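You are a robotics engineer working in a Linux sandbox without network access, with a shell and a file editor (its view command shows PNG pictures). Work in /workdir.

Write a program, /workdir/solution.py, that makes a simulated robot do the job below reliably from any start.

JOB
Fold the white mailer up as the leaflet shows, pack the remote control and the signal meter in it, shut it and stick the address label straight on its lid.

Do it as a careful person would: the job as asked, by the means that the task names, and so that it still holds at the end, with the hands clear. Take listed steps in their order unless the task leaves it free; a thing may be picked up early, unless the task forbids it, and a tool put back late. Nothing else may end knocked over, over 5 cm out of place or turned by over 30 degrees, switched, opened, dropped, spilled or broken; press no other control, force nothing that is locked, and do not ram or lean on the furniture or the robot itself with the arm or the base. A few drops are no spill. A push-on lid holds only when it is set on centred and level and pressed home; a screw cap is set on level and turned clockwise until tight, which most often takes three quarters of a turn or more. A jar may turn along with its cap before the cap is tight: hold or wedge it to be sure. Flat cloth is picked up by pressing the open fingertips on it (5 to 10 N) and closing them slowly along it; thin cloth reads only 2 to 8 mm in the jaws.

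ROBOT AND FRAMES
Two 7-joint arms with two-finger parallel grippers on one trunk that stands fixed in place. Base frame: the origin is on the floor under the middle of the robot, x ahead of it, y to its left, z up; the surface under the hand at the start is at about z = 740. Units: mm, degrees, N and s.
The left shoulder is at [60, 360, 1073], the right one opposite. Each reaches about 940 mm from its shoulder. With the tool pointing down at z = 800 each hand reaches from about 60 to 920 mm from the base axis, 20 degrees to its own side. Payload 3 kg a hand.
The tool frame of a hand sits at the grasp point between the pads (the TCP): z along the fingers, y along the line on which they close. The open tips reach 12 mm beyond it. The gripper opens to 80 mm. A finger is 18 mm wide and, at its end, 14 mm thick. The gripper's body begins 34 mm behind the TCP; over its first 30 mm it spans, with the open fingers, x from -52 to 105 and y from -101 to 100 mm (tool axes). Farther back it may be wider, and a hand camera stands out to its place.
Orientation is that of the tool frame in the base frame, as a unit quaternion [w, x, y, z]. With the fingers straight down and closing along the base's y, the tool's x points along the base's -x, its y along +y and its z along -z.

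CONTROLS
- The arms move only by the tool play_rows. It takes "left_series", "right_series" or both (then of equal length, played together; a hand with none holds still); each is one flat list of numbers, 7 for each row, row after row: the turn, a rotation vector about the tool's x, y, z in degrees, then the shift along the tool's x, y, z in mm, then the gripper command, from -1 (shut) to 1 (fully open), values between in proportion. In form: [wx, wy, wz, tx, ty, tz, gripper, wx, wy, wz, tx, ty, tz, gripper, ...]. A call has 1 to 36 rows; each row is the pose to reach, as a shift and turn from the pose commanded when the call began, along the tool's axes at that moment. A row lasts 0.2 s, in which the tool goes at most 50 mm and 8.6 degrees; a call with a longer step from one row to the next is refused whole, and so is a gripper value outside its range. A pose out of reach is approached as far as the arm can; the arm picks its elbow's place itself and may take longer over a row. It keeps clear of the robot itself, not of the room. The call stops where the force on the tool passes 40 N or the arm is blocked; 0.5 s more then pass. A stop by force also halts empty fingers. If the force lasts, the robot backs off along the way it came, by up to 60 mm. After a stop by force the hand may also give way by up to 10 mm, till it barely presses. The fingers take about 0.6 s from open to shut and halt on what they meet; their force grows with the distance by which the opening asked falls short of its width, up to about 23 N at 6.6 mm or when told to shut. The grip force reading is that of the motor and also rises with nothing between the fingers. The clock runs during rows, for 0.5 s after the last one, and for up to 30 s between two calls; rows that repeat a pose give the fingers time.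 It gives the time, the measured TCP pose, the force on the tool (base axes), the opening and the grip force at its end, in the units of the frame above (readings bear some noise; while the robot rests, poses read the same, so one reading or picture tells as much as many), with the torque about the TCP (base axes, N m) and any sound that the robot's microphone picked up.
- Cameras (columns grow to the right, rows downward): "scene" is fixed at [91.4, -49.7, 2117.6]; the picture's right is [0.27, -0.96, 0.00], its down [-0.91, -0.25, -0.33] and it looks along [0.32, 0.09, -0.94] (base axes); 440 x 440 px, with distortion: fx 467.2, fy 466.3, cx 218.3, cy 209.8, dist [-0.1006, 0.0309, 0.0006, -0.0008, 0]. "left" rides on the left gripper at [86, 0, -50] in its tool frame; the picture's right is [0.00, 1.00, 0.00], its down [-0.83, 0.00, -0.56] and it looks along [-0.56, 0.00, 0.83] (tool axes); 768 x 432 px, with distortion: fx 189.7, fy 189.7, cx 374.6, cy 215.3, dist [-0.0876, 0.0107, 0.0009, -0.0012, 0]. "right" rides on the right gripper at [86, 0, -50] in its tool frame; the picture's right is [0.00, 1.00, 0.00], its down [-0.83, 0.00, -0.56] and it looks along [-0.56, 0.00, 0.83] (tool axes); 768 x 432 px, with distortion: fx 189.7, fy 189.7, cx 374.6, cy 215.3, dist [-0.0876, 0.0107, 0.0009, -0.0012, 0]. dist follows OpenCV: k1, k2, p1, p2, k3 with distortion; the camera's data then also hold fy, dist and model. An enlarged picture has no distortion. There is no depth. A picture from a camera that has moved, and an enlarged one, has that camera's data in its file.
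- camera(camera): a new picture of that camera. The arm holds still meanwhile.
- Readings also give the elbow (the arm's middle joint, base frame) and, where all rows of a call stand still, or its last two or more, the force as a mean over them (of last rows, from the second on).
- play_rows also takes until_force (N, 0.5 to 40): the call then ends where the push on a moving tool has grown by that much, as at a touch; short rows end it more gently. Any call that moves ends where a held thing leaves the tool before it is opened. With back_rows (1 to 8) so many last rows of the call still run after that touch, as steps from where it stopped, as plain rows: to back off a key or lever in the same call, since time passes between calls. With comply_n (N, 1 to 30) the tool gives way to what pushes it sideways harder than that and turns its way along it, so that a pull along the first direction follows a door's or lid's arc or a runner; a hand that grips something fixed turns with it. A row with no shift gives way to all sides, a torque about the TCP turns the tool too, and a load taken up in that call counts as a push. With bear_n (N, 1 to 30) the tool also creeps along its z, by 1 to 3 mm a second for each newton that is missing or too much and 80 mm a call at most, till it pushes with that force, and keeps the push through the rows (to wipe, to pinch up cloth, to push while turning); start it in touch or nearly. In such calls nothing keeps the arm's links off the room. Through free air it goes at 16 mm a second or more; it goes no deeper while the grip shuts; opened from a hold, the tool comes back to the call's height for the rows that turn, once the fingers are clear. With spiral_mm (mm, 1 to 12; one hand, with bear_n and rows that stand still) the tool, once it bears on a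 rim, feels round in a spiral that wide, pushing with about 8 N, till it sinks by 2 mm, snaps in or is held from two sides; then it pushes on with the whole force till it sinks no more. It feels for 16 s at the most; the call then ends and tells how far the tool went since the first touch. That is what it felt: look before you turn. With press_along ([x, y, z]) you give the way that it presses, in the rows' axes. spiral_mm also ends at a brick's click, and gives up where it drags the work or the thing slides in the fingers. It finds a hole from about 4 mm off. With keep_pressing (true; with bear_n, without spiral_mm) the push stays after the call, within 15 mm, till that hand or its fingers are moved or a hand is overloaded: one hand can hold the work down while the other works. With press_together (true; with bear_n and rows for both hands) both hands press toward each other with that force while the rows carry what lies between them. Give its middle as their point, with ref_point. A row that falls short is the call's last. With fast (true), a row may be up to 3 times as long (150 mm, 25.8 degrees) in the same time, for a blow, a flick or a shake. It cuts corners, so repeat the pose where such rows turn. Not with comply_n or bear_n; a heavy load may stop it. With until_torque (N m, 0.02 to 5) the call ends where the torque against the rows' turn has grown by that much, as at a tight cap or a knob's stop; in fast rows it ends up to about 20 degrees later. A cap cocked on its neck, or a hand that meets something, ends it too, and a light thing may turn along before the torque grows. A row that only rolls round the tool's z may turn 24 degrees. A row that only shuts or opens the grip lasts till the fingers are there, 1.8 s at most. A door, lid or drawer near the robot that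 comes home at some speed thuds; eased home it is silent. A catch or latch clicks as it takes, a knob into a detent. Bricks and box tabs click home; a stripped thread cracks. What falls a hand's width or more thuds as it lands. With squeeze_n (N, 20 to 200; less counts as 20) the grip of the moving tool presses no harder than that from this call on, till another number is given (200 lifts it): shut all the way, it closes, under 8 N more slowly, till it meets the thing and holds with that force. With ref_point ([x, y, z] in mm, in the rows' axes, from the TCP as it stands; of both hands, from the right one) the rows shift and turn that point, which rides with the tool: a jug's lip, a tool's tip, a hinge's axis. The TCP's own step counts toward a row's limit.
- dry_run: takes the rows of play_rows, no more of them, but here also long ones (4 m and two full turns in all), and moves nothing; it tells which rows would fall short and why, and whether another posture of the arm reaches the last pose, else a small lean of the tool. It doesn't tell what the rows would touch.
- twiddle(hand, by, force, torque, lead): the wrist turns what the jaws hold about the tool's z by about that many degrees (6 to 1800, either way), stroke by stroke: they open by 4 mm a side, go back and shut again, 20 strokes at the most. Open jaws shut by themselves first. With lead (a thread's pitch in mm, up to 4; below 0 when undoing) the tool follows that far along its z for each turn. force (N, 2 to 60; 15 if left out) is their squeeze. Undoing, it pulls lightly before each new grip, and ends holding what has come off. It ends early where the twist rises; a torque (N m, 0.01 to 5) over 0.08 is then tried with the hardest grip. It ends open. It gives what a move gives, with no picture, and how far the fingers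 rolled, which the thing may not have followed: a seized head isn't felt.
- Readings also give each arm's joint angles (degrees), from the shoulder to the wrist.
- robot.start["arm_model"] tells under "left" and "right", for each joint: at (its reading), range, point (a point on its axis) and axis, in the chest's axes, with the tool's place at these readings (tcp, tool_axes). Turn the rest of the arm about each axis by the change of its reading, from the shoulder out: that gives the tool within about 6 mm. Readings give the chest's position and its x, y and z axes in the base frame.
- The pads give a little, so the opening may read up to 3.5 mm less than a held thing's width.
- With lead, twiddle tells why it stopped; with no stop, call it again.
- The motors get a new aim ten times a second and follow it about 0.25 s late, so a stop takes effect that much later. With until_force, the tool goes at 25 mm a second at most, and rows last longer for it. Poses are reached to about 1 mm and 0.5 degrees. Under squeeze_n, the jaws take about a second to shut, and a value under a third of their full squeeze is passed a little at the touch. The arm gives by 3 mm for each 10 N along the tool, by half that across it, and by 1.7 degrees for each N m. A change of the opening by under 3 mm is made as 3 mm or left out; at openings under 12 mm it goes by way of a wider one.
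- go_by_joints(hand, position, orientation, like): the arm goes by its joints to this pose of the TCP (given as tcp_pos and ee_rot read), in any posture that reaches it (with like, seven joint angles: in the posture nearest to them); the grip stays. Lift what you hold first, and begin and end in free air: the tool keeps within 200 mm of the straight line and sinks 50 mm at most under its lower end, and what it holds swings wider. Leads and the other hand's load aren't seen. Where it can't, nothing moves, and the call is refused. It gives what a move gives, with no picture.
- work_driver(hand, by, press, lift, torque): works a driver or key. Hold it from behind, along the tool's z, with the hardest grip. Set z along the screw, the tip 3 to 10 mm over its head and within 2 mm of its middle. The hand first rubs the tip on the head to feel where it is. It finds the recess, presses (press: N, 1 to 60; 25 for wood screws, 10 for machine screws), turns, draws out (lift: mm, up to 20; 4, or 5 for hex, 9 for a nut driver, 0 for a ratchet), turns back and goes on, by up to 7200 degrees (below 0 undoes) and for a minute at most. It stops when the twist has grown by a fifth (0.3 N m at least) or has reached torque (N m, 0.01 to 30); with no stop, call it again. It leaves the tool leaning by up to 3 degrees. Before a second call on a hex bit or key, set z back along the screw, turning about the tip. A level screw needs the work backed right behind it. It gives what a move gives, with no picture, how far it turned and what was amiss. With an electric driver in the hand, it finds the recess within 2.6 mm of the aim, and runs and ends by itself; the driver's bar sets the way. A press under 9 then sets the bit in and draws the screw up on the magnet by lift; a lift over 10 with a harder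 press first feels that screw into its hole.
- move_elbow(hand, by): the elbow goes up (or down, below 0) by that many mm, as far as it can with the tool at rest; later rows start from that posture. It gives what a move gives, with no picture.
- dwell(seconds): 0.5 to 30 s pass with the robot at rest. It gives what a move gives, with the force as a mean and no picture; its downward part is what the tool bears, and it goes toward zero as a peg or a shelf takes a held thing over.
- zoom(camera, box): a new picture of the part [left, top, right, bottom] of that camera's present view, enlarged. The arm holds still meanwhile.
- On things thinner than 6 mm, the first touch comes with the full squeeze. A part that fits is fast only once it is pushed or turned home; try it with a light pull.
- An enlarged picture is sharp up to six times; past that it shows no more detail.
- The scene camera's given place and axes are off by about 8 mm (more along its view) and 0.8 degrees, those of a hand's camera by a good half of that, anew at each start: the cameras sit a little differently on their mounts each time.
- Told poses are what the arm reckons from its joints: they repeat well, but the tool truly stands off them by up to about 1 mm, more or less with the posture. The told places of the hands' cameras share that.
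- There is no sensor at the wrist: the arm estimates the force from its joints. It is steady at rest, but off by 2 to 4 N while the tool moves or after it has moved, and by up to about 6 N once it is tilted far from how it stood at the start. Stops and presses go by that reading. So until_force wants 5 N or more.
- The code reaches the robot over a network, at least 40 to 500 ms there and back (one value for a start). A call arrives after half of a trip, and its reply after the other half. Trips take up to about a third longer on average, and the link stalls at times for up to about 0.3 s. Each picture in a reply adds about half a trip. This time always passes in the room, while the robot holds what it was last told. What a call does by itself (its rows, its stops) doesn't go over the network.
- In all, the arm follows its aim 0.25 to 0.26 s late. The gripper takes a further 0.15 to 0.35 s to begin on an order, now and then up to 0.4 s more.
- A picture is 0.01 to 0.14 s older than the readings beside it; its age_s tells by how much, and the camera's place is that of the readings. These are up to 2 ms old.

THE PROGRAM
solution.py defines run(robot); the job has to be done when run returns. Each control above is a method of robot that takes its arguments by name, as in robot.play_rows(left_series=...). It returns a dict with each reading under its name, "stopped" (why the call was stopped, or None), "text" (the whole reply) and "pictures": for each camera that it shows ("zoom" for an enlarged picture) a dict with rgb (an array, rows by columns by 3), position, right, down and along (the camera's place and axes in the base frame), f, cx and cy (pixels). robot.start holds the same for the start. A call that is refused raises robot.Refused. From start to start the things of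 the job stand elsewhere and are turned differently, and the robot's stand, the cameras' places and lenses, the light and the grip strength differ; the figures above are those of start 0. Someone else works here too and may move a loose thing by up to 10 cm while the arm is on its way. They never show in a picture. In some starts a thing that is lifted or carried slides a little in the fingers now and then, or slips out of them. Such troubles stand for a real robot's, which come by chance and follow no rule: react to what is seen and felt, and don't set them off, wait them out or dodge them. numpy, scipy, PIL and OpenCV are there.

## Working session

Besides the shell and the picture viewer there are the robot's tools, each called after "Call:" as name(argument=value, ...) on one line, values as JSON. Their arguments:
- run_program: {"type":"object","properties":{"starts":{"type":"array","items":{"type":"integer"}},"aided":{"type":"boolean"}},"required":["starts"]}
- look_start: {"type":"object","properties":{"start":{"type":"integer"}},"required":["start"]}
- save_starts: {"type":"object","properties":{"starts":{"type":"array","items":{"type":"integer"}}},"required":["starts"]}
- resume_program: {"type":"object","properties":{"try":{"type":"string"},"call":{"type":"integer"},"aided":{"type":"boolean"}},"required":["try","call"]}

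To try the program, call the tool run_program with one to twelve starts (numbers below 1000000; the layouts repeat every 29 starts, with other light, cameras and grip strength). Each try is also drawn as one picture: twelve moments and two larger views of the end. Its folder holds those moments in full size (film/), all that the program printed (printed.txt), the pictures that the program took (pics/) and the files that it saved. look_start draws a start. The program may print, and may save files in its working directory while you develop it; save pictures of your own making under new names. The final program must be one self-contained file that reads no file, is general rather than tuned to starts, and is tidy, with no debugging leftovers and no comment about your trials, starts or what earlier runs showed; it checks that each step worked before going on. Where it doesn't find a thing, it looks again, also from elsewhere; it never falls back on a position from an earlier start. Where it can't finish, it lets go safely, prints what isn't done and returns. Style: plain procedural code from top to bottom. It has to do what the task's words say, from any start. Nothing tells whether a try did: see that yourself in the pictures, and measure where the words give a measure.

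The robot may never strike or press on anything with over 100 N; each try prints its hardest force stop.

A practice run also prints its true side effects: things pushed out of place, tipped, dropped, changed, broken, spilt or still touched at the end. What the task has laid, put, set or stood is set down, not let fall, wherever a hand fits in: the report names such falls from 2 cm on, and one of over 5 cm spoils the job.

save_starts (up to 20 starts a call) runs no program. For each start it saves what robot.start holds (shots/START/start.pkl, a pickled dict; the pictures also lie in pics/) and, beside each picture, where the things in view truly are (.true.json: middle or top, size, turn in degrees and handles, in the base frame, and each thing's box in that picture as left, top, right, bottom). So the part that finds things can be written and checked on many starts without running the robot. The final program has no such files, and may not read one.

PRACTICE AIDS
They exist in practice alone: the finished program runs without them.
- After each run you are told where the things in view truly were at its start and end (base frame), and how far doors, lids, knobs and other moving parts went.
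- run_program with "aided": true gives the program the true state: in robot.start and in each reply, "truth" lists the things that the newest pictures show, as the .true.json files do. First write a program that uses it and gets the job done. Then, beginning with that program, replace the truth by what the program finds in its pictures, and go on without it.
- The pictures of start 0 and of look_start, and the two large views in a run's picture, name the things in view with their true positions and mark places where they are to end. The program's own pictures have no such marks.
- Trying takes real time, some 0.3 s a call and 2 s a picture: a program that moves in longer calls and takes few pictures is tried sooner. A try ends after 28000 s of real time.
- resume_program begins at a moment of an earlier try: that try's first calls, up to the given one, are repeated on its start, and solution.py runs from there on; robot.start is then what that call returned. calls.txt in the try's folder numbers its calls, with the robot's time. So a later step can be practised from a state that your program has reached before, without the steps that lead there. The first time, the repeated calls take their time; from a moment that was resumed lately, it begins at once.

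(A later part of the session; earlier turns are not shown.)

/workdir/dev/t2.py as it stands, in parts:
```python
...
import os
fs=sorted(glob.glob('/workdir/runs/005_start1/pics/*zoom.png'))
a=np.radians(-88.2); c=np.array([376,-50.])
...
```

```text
truly, at the end (base frame, mm): signal meter middle [451.0, 4.0, 767.0], turned -1.0 degrees; address label middle [470.0, 1.0, 800.0], turned 0.0 degrees; white mailer lid middle [447.0, 2.0, 798.0], turned to 91.5 degrees (shut 90.0, open 0.0); white mailer back wall middle [448.0, 53.0, 771.0], turned to 91.1 degrees (shut 90.0, open 0.0); white mailer front wall middle [447.0, -50.0, 771.0], turned to 89.3 degrees (shut 90.0, open 0.0); white mailer right wall top middle [540.0, 1.0, 800.0], turned to 92.3 degrees (shut 90.0, open 0.0); white mailer tuck flap middle [447.0, -47.0, 770.0], turned to 88.1 degrees (shut 90.0, open 0.0); white mailer right lid wing middle [532.0, 2.0, 777.0], turned to 89.8 degrees (shut 90.0, open 0.0); white mailer right inner wall middle [536.0, 1.0, 772.0], turned to 87.0 degrees (shut 90.0, open 0.0); white mailer left wall top middle [355.0, 3.0, 800.0], turned to 93.6 degrees (shut 90.0, open 0.0); white mailer right outer wall middle [544.0, 1.0, 771.0], turned to 89.5 degrees (shut 90.0, open 0.0); white mailer left front ear middle [355.0, -27.0, 770.0], turned to 89.4 degrees (shut 90.0, open 0.0); white mailer left lid wing middle [363.0, 4.0, 777.0], turned to 89.1 degrees (shut 90.0, open 0.0); white mailer left inner wall middle [359.0, 3.0, 771.0], turned to 85.7 degrees (shut 90.0, open 0.0); white mailer left outer wall middle [351.0, 3.0, 771.0], turned to 89.5 degrees (shut 90.0, open 0.0); leaflet middle [790.0, -65.0, 873.0], turned -85.0 degrees
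truly, parts that move: white mailer right lid wing turns from 90 (shut) to 0 (open) degrees: 0 at the start, 0 to 151.9 on the way, 89.8 at the end; white mailer right back ear turns from 90 (shut) to 0 (open) degrees: 0 at the start, -45.3 to 147.5 on the way, 89.5 at the end; white mailer left lid wing turns from 90 (shut) to 0 (open) degrees: 0 at the start, 0 to 150.8 on the way, 89.1 at the end; white mailer right inner wall turns from 90 (shut) to 0 (open) degrees: -0 at the start, -0 to 111.5 on the way, 87 at the end; white mailer right wall top turns from 90 (shut) to 0 (open) degrees: -0 at the start, -0.4 to 92.5 on the way, 92.3 at the end; white mailer left back ear turns from 90 (shut) to 0 (open) degrees: 0 at the start, -45.3 to 147.7 on the way, 89.5 at the end; white mailer right outer wall turns from 90 (shut) to 0 (open) degrees: -0 at the start, -0 to 90.5 on the way, 89.5 at the end; white mailer lid turns from 90 (shut) to 0 (open) degrees: -0 at the start, -140 to 91.5 on the way, 91.5 at the end
Trouble: a move was stopped: stopped in row 32 (left hand): the force on the tool passed its limit at 40 N (the readings are from after the stop); the commanded pose is now the measured one
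The mailer is folded, packed, shut and labelled.

start 147: the program ran to its end; ended at 1082 s after 515 calls; force stops 0; side effects: none; picture: runs/110_start147/film.png
truly, at the start (base frame, mm): white mailer middle [526.0, 139.0, 741.0], turned -89.0 degrees; remote control middle [548.0, 489.0, 748.0], turned 56.0 degrees; white mailer inside top [530.0, 139.0, 743.0], turned -89.0 degrees; signal meter middle [679.0, 460.0, 748.0], turned 163.0 degrees; address label middle [754.0, -183.0, 815.0], turned -80.0 degrees; white mailer left inner wall middle [522.0, 329.0, 741.0], turned to -0.0 degrees (shut 90.0, open 0.0); white mailer left wall top middle [522.0, 297.0, 741.0], turned to -0.0 degrees (shut 90.0, open 0.0); white mailer left outer wall middle [523.0, 264.0, 741.0], turned to -0.0 degrees (shut 90.0, open 0.0); white mailer left back ear middle [603.0, 256.0, 741.0], turned to 0.0 degrees (shut 90.0, open 0.0); white mailer right back ear middle [609.0, 26.0, 741.0], turned to 0.0 degrees (shut 90.0, open 0.0); white mailer right lid wing middle [690.0, 37.0, 741.0], turned to 0.0 degrees (shut 90.0, open 0.0); white mailer left front ear middle [444.0, 252.0, 741.0], turned to -0.0 degrees (shut 90.0, open 0.0); white mailer right inner wall middle [531.0, -51.0, 741.0], turned to -0.0 degrees (shut 90.0, open 0.0); white mailer right wall top middle [530.0, -19.0, 741.0], turned to -0.0 degrees (shut 90.0, open 0.0); white mailer right outer wall middle [530.0, 14.0, 741.0], turned to -0.0 degrees (shut 90.0, open 0.0); label feeder middle [794.0, -176.0, 777.0], turned -80.0 degrees
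truly, at the end (base frame, mm): signal meter middle [523.0, 14.0, 767.0], turned 179.0 degrees; address label middle [541.0, 13.0, 800.0], turned 0.0 degrees; white mailer lid middle [519.0, 15.0, 798.0], turned to 91.5 degrees (shut 90.0, open 0.0); white mailer back wall middle [519.0, 65.0, 771.0], turned to 91.1 degrees (shut 90.0, open 0.0); white mailer right wall top middle [612.0, 14.0, 800.0], turned to 93.5 degrees (shut 90.0, open 0.0); white mailer front wall middle [519.0, -38.0, 771.0], turned to 89.3 degrees (shut 90.0, open 0.0); white mailer tuck flap middle [519.0, -35.0, 770.0], turned to 88.0 degrees (shut 90.0, open 0.0); white mailer right lid wing middle [604.0, 15.0, 777.0], turned to 90.4 degrees (shut 90.0, open 0.0); white mailer right inner wall middle [608.0, 14.0, 771.0], turned to 85.8 degrees (shut 90.0, open 0.0); white mailer left wall top middle [427.0, 15.0, 800.0], turned to 93.9 degrees (shut 90.0, open 0.0); white mailer right outer wall middle [615.0, 14.0, 771.0], turned to 89.5 degrees (shut 90.0, open 0.0); white mailer left front ear middle [427.0, -15.0, 770.0], turned to 89.4 degrees (shut 90.0, open 0.0); white mailer left lid wing middle [434.0, 16.0, 777.0], turned to 89.1 degrees (shut 90.0, open 0.0); white mailer left inner wall middle [430.0, 15.0, 771.0], turned to 85.4 degrees (shut 90.0, open 0.0); white mailer left outer wall middle [423.0, 15.0, 771.0], turned to 89.6 degrees (shut 90.0, open 0.0); label feeder middle [794.0, -176.0, 777.0], turned -80.0 degrees
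truly, parts that move: white mailer left inner wall turns from 90 (shut) to 0 (open) degrees: -0 at the start, -0 to 111.2 on the way, 85.4 at the end; white mailer left wall top turns from 90 (shut) to 0 (open) degrees: -0 at the start, -0.4 to 98.3 on the way, 93.9 at the end; white mailer left outer wall turns from 90 (shut) to 0 (open) degrees: -0 at the start, -0.1 to 90.4 on the way, 89.6 at the end; white mailer left back ear turns from 90 (shut) to 0 (open) degrees: 0 at the start, -47.6 to 147.9 on the way, 89.5 at the end; white mailer right back ear turns from 90 (shut) to 0 (open) degrees: 0 at the start, -47.6 to 148.1 on the way, 89.5 at the end; white mailer right lid wing turns from 90 (shut) to 0 (open) degrees: 0 at the start, 0 to 152.7 on the way, 90.4 at the end; white mailer left front ear turns from 90 (shut) to 0 (open) degrees: -0 at the start, -33.8 to 143.8 on the way, 89.4 at the end; white mailer right inner wall turns from 90 (shut) to 0 (open) degrees: -0 at the start, -0 to 111 on the way, 85.8 at the end
The mailer is folded, packed, shut and labelled.

start 148: the program ran to its end; ended at 1220 s after 507 calls; force stops 1, the hardest at 40 N; side effects: none; picture: runs/110_start148/film.png
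truly, at the start (base frame, mm): white mailer middle [506.0, 157.0, 741.0], turned -72.0 degrees; remote control middle [635.0, 424.0, 748.0], turned 76.0 degrees; white mailer inside top [510.0, 158.0, 743.0], turned -72.0 degrees; signal meter middle [753.0, 358.0, 748.0], turned 175.0 degrees; address label middle [709.0, -274.0, 815.0], turned -88.0 degrees; white mailer left inner wall middle [447.0, 338.0, 741.0], turned to -0.0 degrees (shut 90.0, open 0.0); white mailer left wall top middle [457.0, 308.0, 741.0], turned to -0.0 degrees (shut 90.0, open 0.0); white mailer left back ear middle [546.0, 291.0, 741.0], turned to 0.0 degrees (shut 90.0, open 0.0); white mailer left outer wall middle [467.0, 276.0, 741.0], turned to -0.0 degrees (shut 90.0, open 0.0); white mailer left lid wing middle [626.0, 307.0, 741.0], turned to 0.0 degrees (shut 90.0, open 0.0); white mailer left front ear middle [395.0, 242.0, 741.0], turned to -0.0 degrees (shut 90.0, open 0.0); white mailer back wall middle [583.0, 182.0, 741.0], turned to -0.0 degrees (shut 90.0, open 0.0); white mailer right front ear middle [465.0, 23.0, 741.0], turned to -0.0 degrees (shut 90.0, open 0.0); white mailer lid middle [659.0, 206.0, 741.0], turned to -0.0 degrees (shut 90.0, open 0.0); white mailer front wall middle [429.0, 132.0, 741.0], turned to 0.0 degrees (shut 90.0, open 0.0); white mailer right wall top middle [555.0, 6.0, 741.0], turned to -0.0 degrees (shut 90.0, open 0.0)
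truly, at the end (base frame, mm): signal meter middle [519.0, 12.0, 767.0], turned -177.0 degrees; address label middle [543.0, 11.0, 800.0], turned 0.0 degrees; white mailer lid middle [521.0, 12.0, 798.0], turned to 91.5 degrees (shut 90.0, open 0.0); white mailer back wall middle [521.0, 62.0, 771.0], turned to 91.1 degrees (shut 90.0, open 0.0); white mailer front wall middle [521.0, -40.0, 771.0], turned to 89.3 degrees (shut 90.0, open 0.0); white mailer right wall top middle [614.0, 11.0, 800.0], turned to 92.8 degrees (shut 90.0, open 0.0); white mailer tuck flap middle [521.0, -37.0, 770.0], turned to 88.1 degrees (shut 90.0, open 0.0); white mailer right lid wing middle [606.0, 12.0, 777.0], turned to 89.9 degrees (shut 90.0, open 0.0); white mailer right inner wall middle [610.0, 11.0, 772.0], turned to 86.5 degrees (shut 90.0, open 0.0); white mailer left wall top middle [428.0, 12.0, 800.0], turned to 93.9 degrees (shut 90.0, open 0.0); white mailer right outer wall middle [617.0, 11.0, 771.0], turned to 89.5 degrees (shut 90.0, open 0.0); white mailer left front ear middle [428.0, -17.0, 770.0], turned to 89.4 degrees (shut 90.0, open 0.0); white mailer left lid wing middle [437.0, 13.0, 777.0], turned to 89.6 degrees (shut 90.0, open 0.0); white mailer left inner wall middle [432.0, 12.0, 771.0], turned to 85.4 degrees (shut 90.0, open 0.0); white mailer left outer wall middle [425.0, 12.0, 771.0], turned to 89.6 degrees (shut 90.0, open 0.0); label feeder middle [750.0, -273.0, 777.0], turned -88.0 degrees
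truly, parts that move: white mailer left inner wall turns from 90 (shut) to 0 (open) degrees: -0 at the start, -0 to 109.1 on the way, 85.4 at the end; white mailer left wall top turns from 90 (shut) to 0 (open) degrees: -0 at the start, -0.4 to 98.3 on the way, 93.9 at the end; white mailer left back ear turns from 90 (shut) to 0 (open) degrees: 0 at the start, -44 to 147.8 on the way, 89.5 at the end; white mailer left outer wall turns from 90 (shut) to 0 (open) degrees: -0 at the start, -0.7 to 90.4 on the way, 89.6 at the end; white mailer left lid wing turns from 90 (shut) to 0 (open) degrees: 0 at the start, 0 to 151.1 on the way, 89.6 at the end; white mailer left front ear turns from 90 (shut) to 0 (open) degrees: -0 at the start, -35.5 to 143.9 on the way, 89.4 at the end; white mailer back wall turns from 90 (shut) to 0 (open) degrees: -0 at the start, -0 to 150.7 on the way, 91.1 at the end; white mailer right front ear turns from 90 (shut) to 0 (open) degrees: -0 at the start, -35.5 to 144.2 on the way, 89.4 at the end
The mailer is folded, packed, shut and labelled.

start 150: the program ran to its end; ended at 1181 s after 562 calls; force stops 1, the hardest at 48 N; side effects: none; picture: runs/110_start150/film.png
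truly, at the start (base frame, mm): white mailer middle [464.0, 16.0, 741.0], turned -164.0 degrees; remote control middle [458.0, 347.0, 748.0], turned 11.0 degrees; white mailer inside top [465.0, 13.0, 743.0], turned -164.0 degrees; signal meter middle [597.0, 201.0, 748.0], turned -18.0 degrees; address label middle [641.0, -383.0, 815.0], turned -99.0 degrees; white mailer left lid wing middle [611.0, -108.0, 741.0], turned to 0.0 degrees (shut 90.0, open 0.0); white mailer tuck flap middle [531.0, -210.0, 741.0], turned to -0.0 degrees (shut 90.0, open 0.0); white mailer lid middle [509.0, -138.0, 741.0], turned to -0.0 degrees (shut 90.0, open 0.0); white mailer left front ear middle [551.0, 125.0, 741.0], turned to -0.0 degrees (shut 90.0, open 0.0); white mailer front wall middle [441.0, 94.0, 741.0], turned to 0.0 degrees (shut 90.0, open 0.0); white mailer left back ear middle [596.0, -27.0, 741.0], turned to 0.0 degrees (shut 90.0, open 0.0); label feeder middle [681.0, -389.0, 777.0], turned -99.0 degrees; white mailer back wall middle [487.0, -61.0, 741.0], turned to -0.0 degrees (shut 90.0, open 0.0); white mailer left outer wall middle [584.0, 52.0, 741.0], turned to -0.0 degrees (shut 90.0, open 0.0); white mailer left wall top middle [616.0, 61.0, 741.0], turned to -0.0 degrees (shut 90.0, open 0.0); leaflet middle [860.0, 33.0, 873.0], turned -94.0 degrees
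truly, at the end (base frame, mm): white mailer middle [447.0, 3.0, 741.0], turned 0.0 degrees; remote control middle [448.0, 8.0, 751.0], turned -179.0 degrees; white mailer inside top [447.0, 7.0, 743.0], turned 0.0 degrees; signal meter middle [446.0, 10.0, 767.0], turned -3.0 degrees; address label middle [469.0, 2.0, 800.0], turned 0.0 degrees; white mailer lid middle [447.0, 3.0, 798.0], turned to 91.5 degrees (shut 90.0, open 0.0); white mailer back wall middle [447.0, 53.0, 771.0], turned to 91.1 degrees (shut 90.0, open 0.0); white mailer right wall top middle [540.0, 2.0, 800.0], turned to 92.8 degrees (shut 90.0, open 0.0); white mailer front wall middle [447.0, -49.0, 771.0], turned to 89.3 degrees (shut 90.0, open 0.0); white mailer tuck flap middle [447.0, -46.0, 770.0], turned to 88.1 degrees (shut 90.0, open 0.0); white mailer right lid wing middle [532.0, 4.0, 777.0], turned to 89.6 degrees (shut 90.0, open 0.0); white mailer right inner wall middle [536.0, 2.0, 771.0], turned to 86.5 degrees (shut 90.0, open 0.0); white mailer left wall top middle [354.0, 3.0, 800.0], turned to 93.7 degrees (shut 90.0, open 0.0); white mailer right outer wall middle [543.0, 2.0, 771.0], turned to 89.5 degrees (shut 90.0, open 0.0); white mailer left front ear middle [354.0, -26.0, 770.0], turned to 89.4 degrees (shut 90.0, open 0.0); white mailer left lid wing middle [363.0, 4.0, 777.0], turned to 89.9 degrees (shut 90.0, open 0.0)
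truly, parts that move: white mailer left lid wing turns from 90 (shut) to 0 (open) degrees: 0 at the start, 0 to 152.6 on the way, 89.9 at the end; white mailer tuck flap turns from 90 (shut) to 0 (open) degrees: -0 at the start, -0 to 113.2 on the way, 88.1 at the end; white mailer lid turns from 90 (shut) to 0 (open) degrees: -0 at the start, -140 to 91.5 on the way, 91.5 at the end; white mailer left front ear turns from 90 (shut) to 0 (open) degrees: -0 at the start, -41.1 to 143.8 on the way, 89.4 at the end; white mailer front wall turns from 90 (shut) to 0 (open) degrees: 0 at the start, 0 to 151.9 on the way, 89.3 at the end; white mailer left back ear turns from 90 (shut) to 0 (open) degrees: 0 at the start, -45.1 to 147.7 on the way, 89.5 at the end; white mailer back wall turns from 90 (shut) to 0 (open) degrees: -0 at the start, -0 to 151 on the way, 91.1 at the end; white mailer left outer wall turns from 90 (shut) to 0 (open) degrees: -0 at the start, -0.5 to 90.5 on the way, 89.6 at the end
Trouble: a move was stopped: stopped in row 25 (right hand): the force on the tool passed its limit at 48 N (the readings are from after the stop); the commanded pose is now the measured one
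The mailer is folded, packed, shut and labelled.

start 151: the program ran to its end; ended at 1543 s after 734 calls; force stops 2, the hardest at 40 N; side effects: none; picture: runs/110_start151/film.png
truly, at the start (base frame, mm): white mailer middle [563.0, 106.0, 741.0], turned 57.0 degrees; remote control middle [354.0, 369.0, 748.0], turned 37.0 degrees; white mailer inside top [560.0, 108.0, 743.0], turned 57.0 degrees; signal meter middle [561.0, 431.0, 748.0], turned -84.0 degrees; address label middle [608.0, -239.0, 815.0], turned -93.0 degrees; white mailer left inner wall middle [460.0, -54.0, 741.0], turned to 0.0 degrees (shut 90.0, open 0.0); white mailer left wall top middle [477.0, -27.0, 741.0], turned to 0.0 degrees (shut 90.0, open 0.0); white mailer left outer wall middle [495.0, 0.0, 741.0], turned to 0.0 degrees (shut 90.0, open 0.0); white mailer left front ear middle [568.0, -34.0, 741.0], turned to -0.0 degrees (shut 90.0, open 0.0); white mailer right lid wing middle [486.0, 282.0, 741.0], turned to 0.0 degrees (shut 90.0, open 0.0); white mailer left back ear middle [434.0, 52.0, 741.0], turned to 0.0 degrees (shut 90.0, open 0.0); white mailer right back ear middle [559.0, 245.0, 741.0], turned to 0.0 degrees (shut 90.0, open 0.0); white mailer front wall middle [631.0, 62.0, 741.0], turned to -0.0 degrees (shut 90.0, open 0.0); white mailer left lid wing middle [371.0, 104.0, 741.0], turned to 0.0 degrees (shut 90.0, open 0.0); label feeder middle [649.0, -242.0, 777.0], turned -93.0 degrees; white mailer back wall middle [495.0, 150.0, 741.0], turned to -0.0 degrees (shut 90.0, open 0.0)
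truly, at the end (base frame, mm): white mailer middle [440.0, 21.0, 741.0], turned 0.0 degrees; remote control middle [440.0, 25.0, 751.0], turned -180.0 degrees; white mailer inside top [440.0, 25.0, 743.0], turned 0.0 degrees; signal meter middle [438.0, 25.0, 767.0], turned 0.0 degrees; address label middle [463.0, 21.0, 800.0], turned 0.0 degrees; white mailer lid middle [440.0, 21.0, 798.0], turned to 91.5 degrees (shut 90.0, open 0.0); white mailer back wall middle [440.0, 72.0, 771.0], turned to 91.1 degrees (shut 90.0, open 0.0); white mailer front wall middle [440.0, -31.0, 771.0], turned to 89.3 degrees (shut 90.0, open 0.0); white mailer right wall top middle [533.0, 21.0, 800.0], turned to 92.9 degrees (shut 90.0, open 0.0); white mailer tuck flap middle [440.0, -28.0, 770.0], turned to 88.0 degrees (shut 90.0, open 0.0); white mailer right lid wing middle [524.0, 22.0, 777.0], turned to 90.4 degrees (shut 90.0, open 0.0); white mailer right inner wall middle [529.0, 21.0, 771.0], turned to 86.4 degrees (shut 90.0, open 0.0); white mailer left wall top middle [347.0, 21.0, 800.0], turned to 93.9 degrees (shut 90.0, open 0.0); white mailer right outer wall middle [536.0, 20.0, 771.0], turned to 89.5 degrees (shut 90.0, open 0.0); white mailer left front ear middle [347.0, -8.0, 770.0], turned to 89.4 degrees (shut 90.0, open 0.0); white mailer left lid wing middle [355.0, 23.0, 777.0], turned to 89.6 degrees (shut 90.0, open 0.0)
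truly, parts that move: white mailer left inner wall turns from 90 (shut) to 0 (open) degrees: 0 at the start, 0 to 110.3 on the way, 85.3 at the end; white mailer left wall top turns from 90 (shut) to 0 (open) degrees: 0 at the start, -0.4 to 98.3 on the way, 93.9 at the end; white mailer left outer wall turns from 90 (shut) to 0 (open) degrees: 0 at the start, -0.1 to 90.4 on the way, 89.6 at the end; white mailer left front ear turns from 90 (shut) to 0 (open) degrees: -0 at the start, -30.8 to 144.6 on the way, 89.4 at the end; white mailer right lid wing turns from 90 (shut) to 0 (open) degrees: 0 at the start, 0 to 152.6 on the way, 90.4 at the end; white mailer left back ear turns from 90 (shut) to 0 (open) degrees: 0 at the start, -38.7 to 148.3 on the way, 89.5 at the end; white mailer right back ear turns from 90 (shut) to 0 (open) degrees: 0 at the start, -38.7 to 147.8 on the way, 89.5 at the end; white mailer front wall turns from 90 (shut) to 0 (open) degrees: -0 at the start, -0 to 149.3 on the way, 89.3 at the end
Trouble: a flap slipped off the finger
Trouble: a move was stopped: stopped in row 1 (left hand): the force on the tool passed its limit at 40 N (the readings are from after the stop); the commanded pose is now the measured one
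Trouble: a move was stopped: stopped in row 1 (right hand): the force on the tool passed its limit at 40 N (the readings are from after the stop); the commanded pose is now the measured one
Trouble: the meter slipped out of the fingers
Trouble: the meter was not between the fingers
The mailer is folded, packed, shut and labelled.
```

View /workdir/runs/110_start151/film.png

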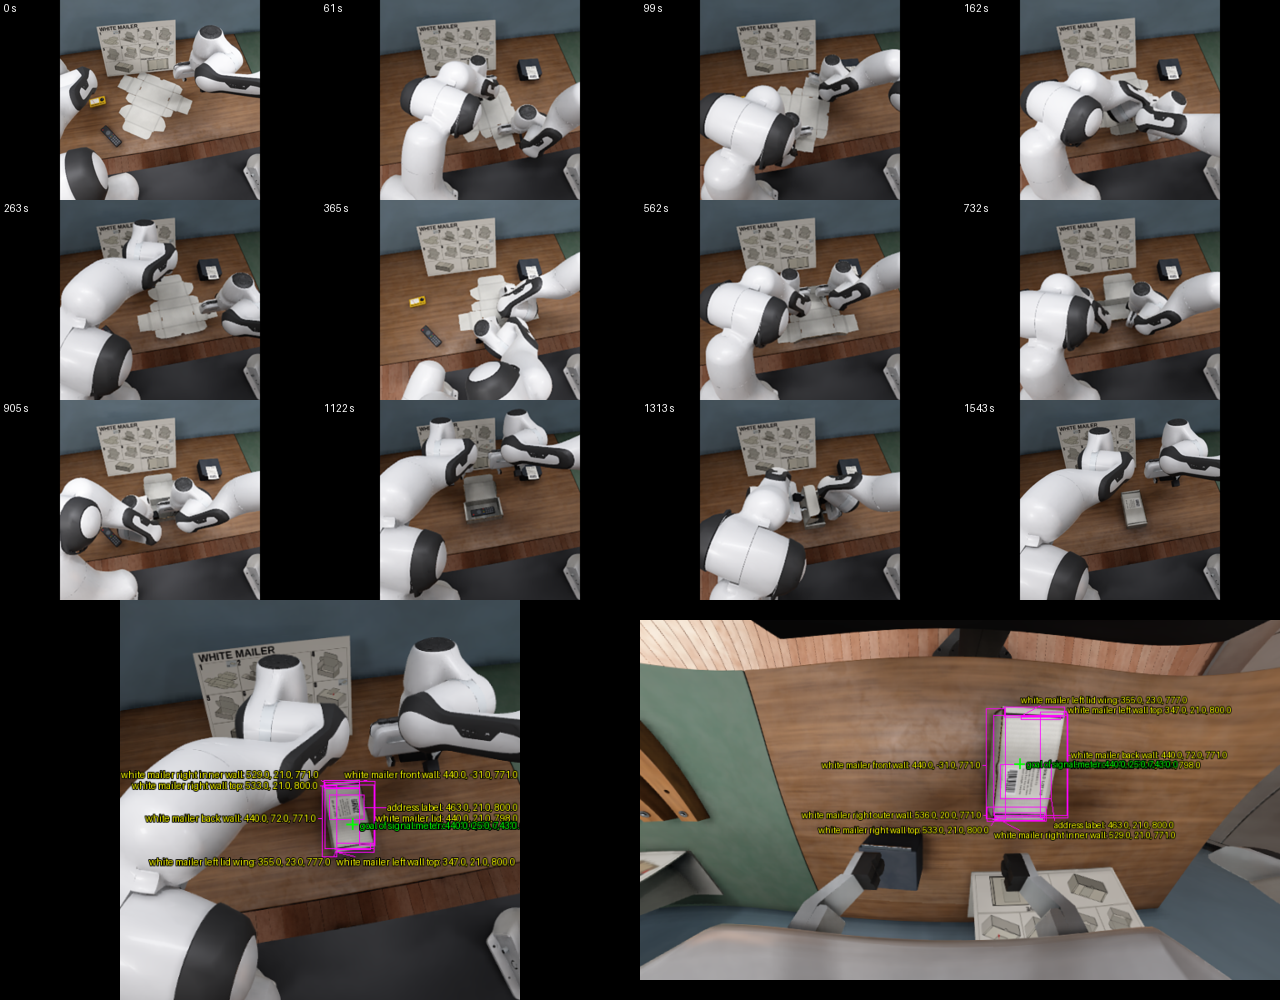

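```bash
cd /workdir; ls runs/110_start141 runs/110_start141/film; ls runs/110_start141/pics | wc -l; ls runs/110_start141/pics | tail -30; tail -5 runs/110_start141/calls.txt
```

```text
runs/110_start141:
calls.txt
film
film.png
pics
printed.txt
solution.py

runs/110_start141/film:
00_0s.png
01_42s.png
02_82s.png
03_124s.png
04_178s.png
05_259s.png
06_360s.png
07_505s.png
08_700s.png
09_823s.png
10_966s.png
11_1078s.png
148
500_zoom.json
500_zoom.png
501_zoom.json
501_zoom.png
524_zoom.json
524_zoom.png
525_zoom.json
525_zoom.png
543_zoom.json
543_zoom.png
544_zoom.json
544_zoom.png
548_right.json
548_right.png
549_zoom.json
549_zoom.png
561_zoom.json
561_zoom.png
578_zoom.json
578_zoom.png
579_zoom.json
579_zoom.png
580_zoom.json
580_zoom.png
611_zoom.json
611_zoom.png
612_zoom.json
612_zoom.png
613_zoom.json
613_zoom.png
553 1074.9 s go_by_joints
554 1077.4 s play_rows
555 1077.5 s zoom
556 1077.6 s zoom
557 1078.0 s zoom
```

```bash
cd /workdir && cat > /tmp/endchk.py <<'EOF'
import sys,glob,cv2,numpy as np,json
run=sys.argv[1]; rows=[]
for d in sorted(glob.glob(f'/workdir/runs/{run}_start*')):
    fs=sorted(glob.glob(d+'/pics/*zoom.png'),key=lambda f:int(f.split('/')[-1].split('_')[0]))
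    best=[]
    for i,f in enumerate(fs):
        im=cv2.imread(f); h=cv2.cvtColor(im,cv2.COLOR_BGR2HSV)
        y=((h[...,0]>18)&(h[...,0]<38)&(h[...,1]>150)&(h[...,2]>60)).astype(np.uint8)
        y=cv2.morphologyEx(y,cv2.MORPH_OPEN,np.ones((3,3)))
        if y.mean()<0.002: continue
        ring=cv2.dilate(y,np.ones((121,121)))-cv2.dilate(y,np.ones((41,41)))
        w=((h[...,1]<70)&(h[...,2]>60))[ring>0].mean()
        if w>0.5 and i>len(fs)/2: best.append(i)
    k=best[0] if best else len(fs)-12
    pick=[fs[k],fs[k+1],fs[-1],sorted(glob.glob(d+'/film/*'))[-1]]
    row=[]
    for f in pick:
        im=cv2.imread(f); H,W=im.shape[:2]; s=min(H,W); im=im[(H-s)//2:(H+s)//2,(W-s)//2:(W+s)//2]
        im=cv2.resize(im,(230,230),interpolation=cv2.INTER_AREA)
        cv2.putText(im,d.split('start')[-1]+' '+f.split('/')[-1][:8],(3,14),0,0.45,(0,255,255),1); row.append(im)
    rows.append(np.hstack(row))
if len(rows)%2: rows.append(rows[0]*0)
cv2.imwrite(f'/tmp/end_{run}.png',np.vstack([np.hstack(rows[i:i+2]) for i in range(0,len(rows),2)]))
EOF
cp /tmp/endchk.py dev/endchk.py; python dev/endchk.py 110
```

```text
(no output)
```

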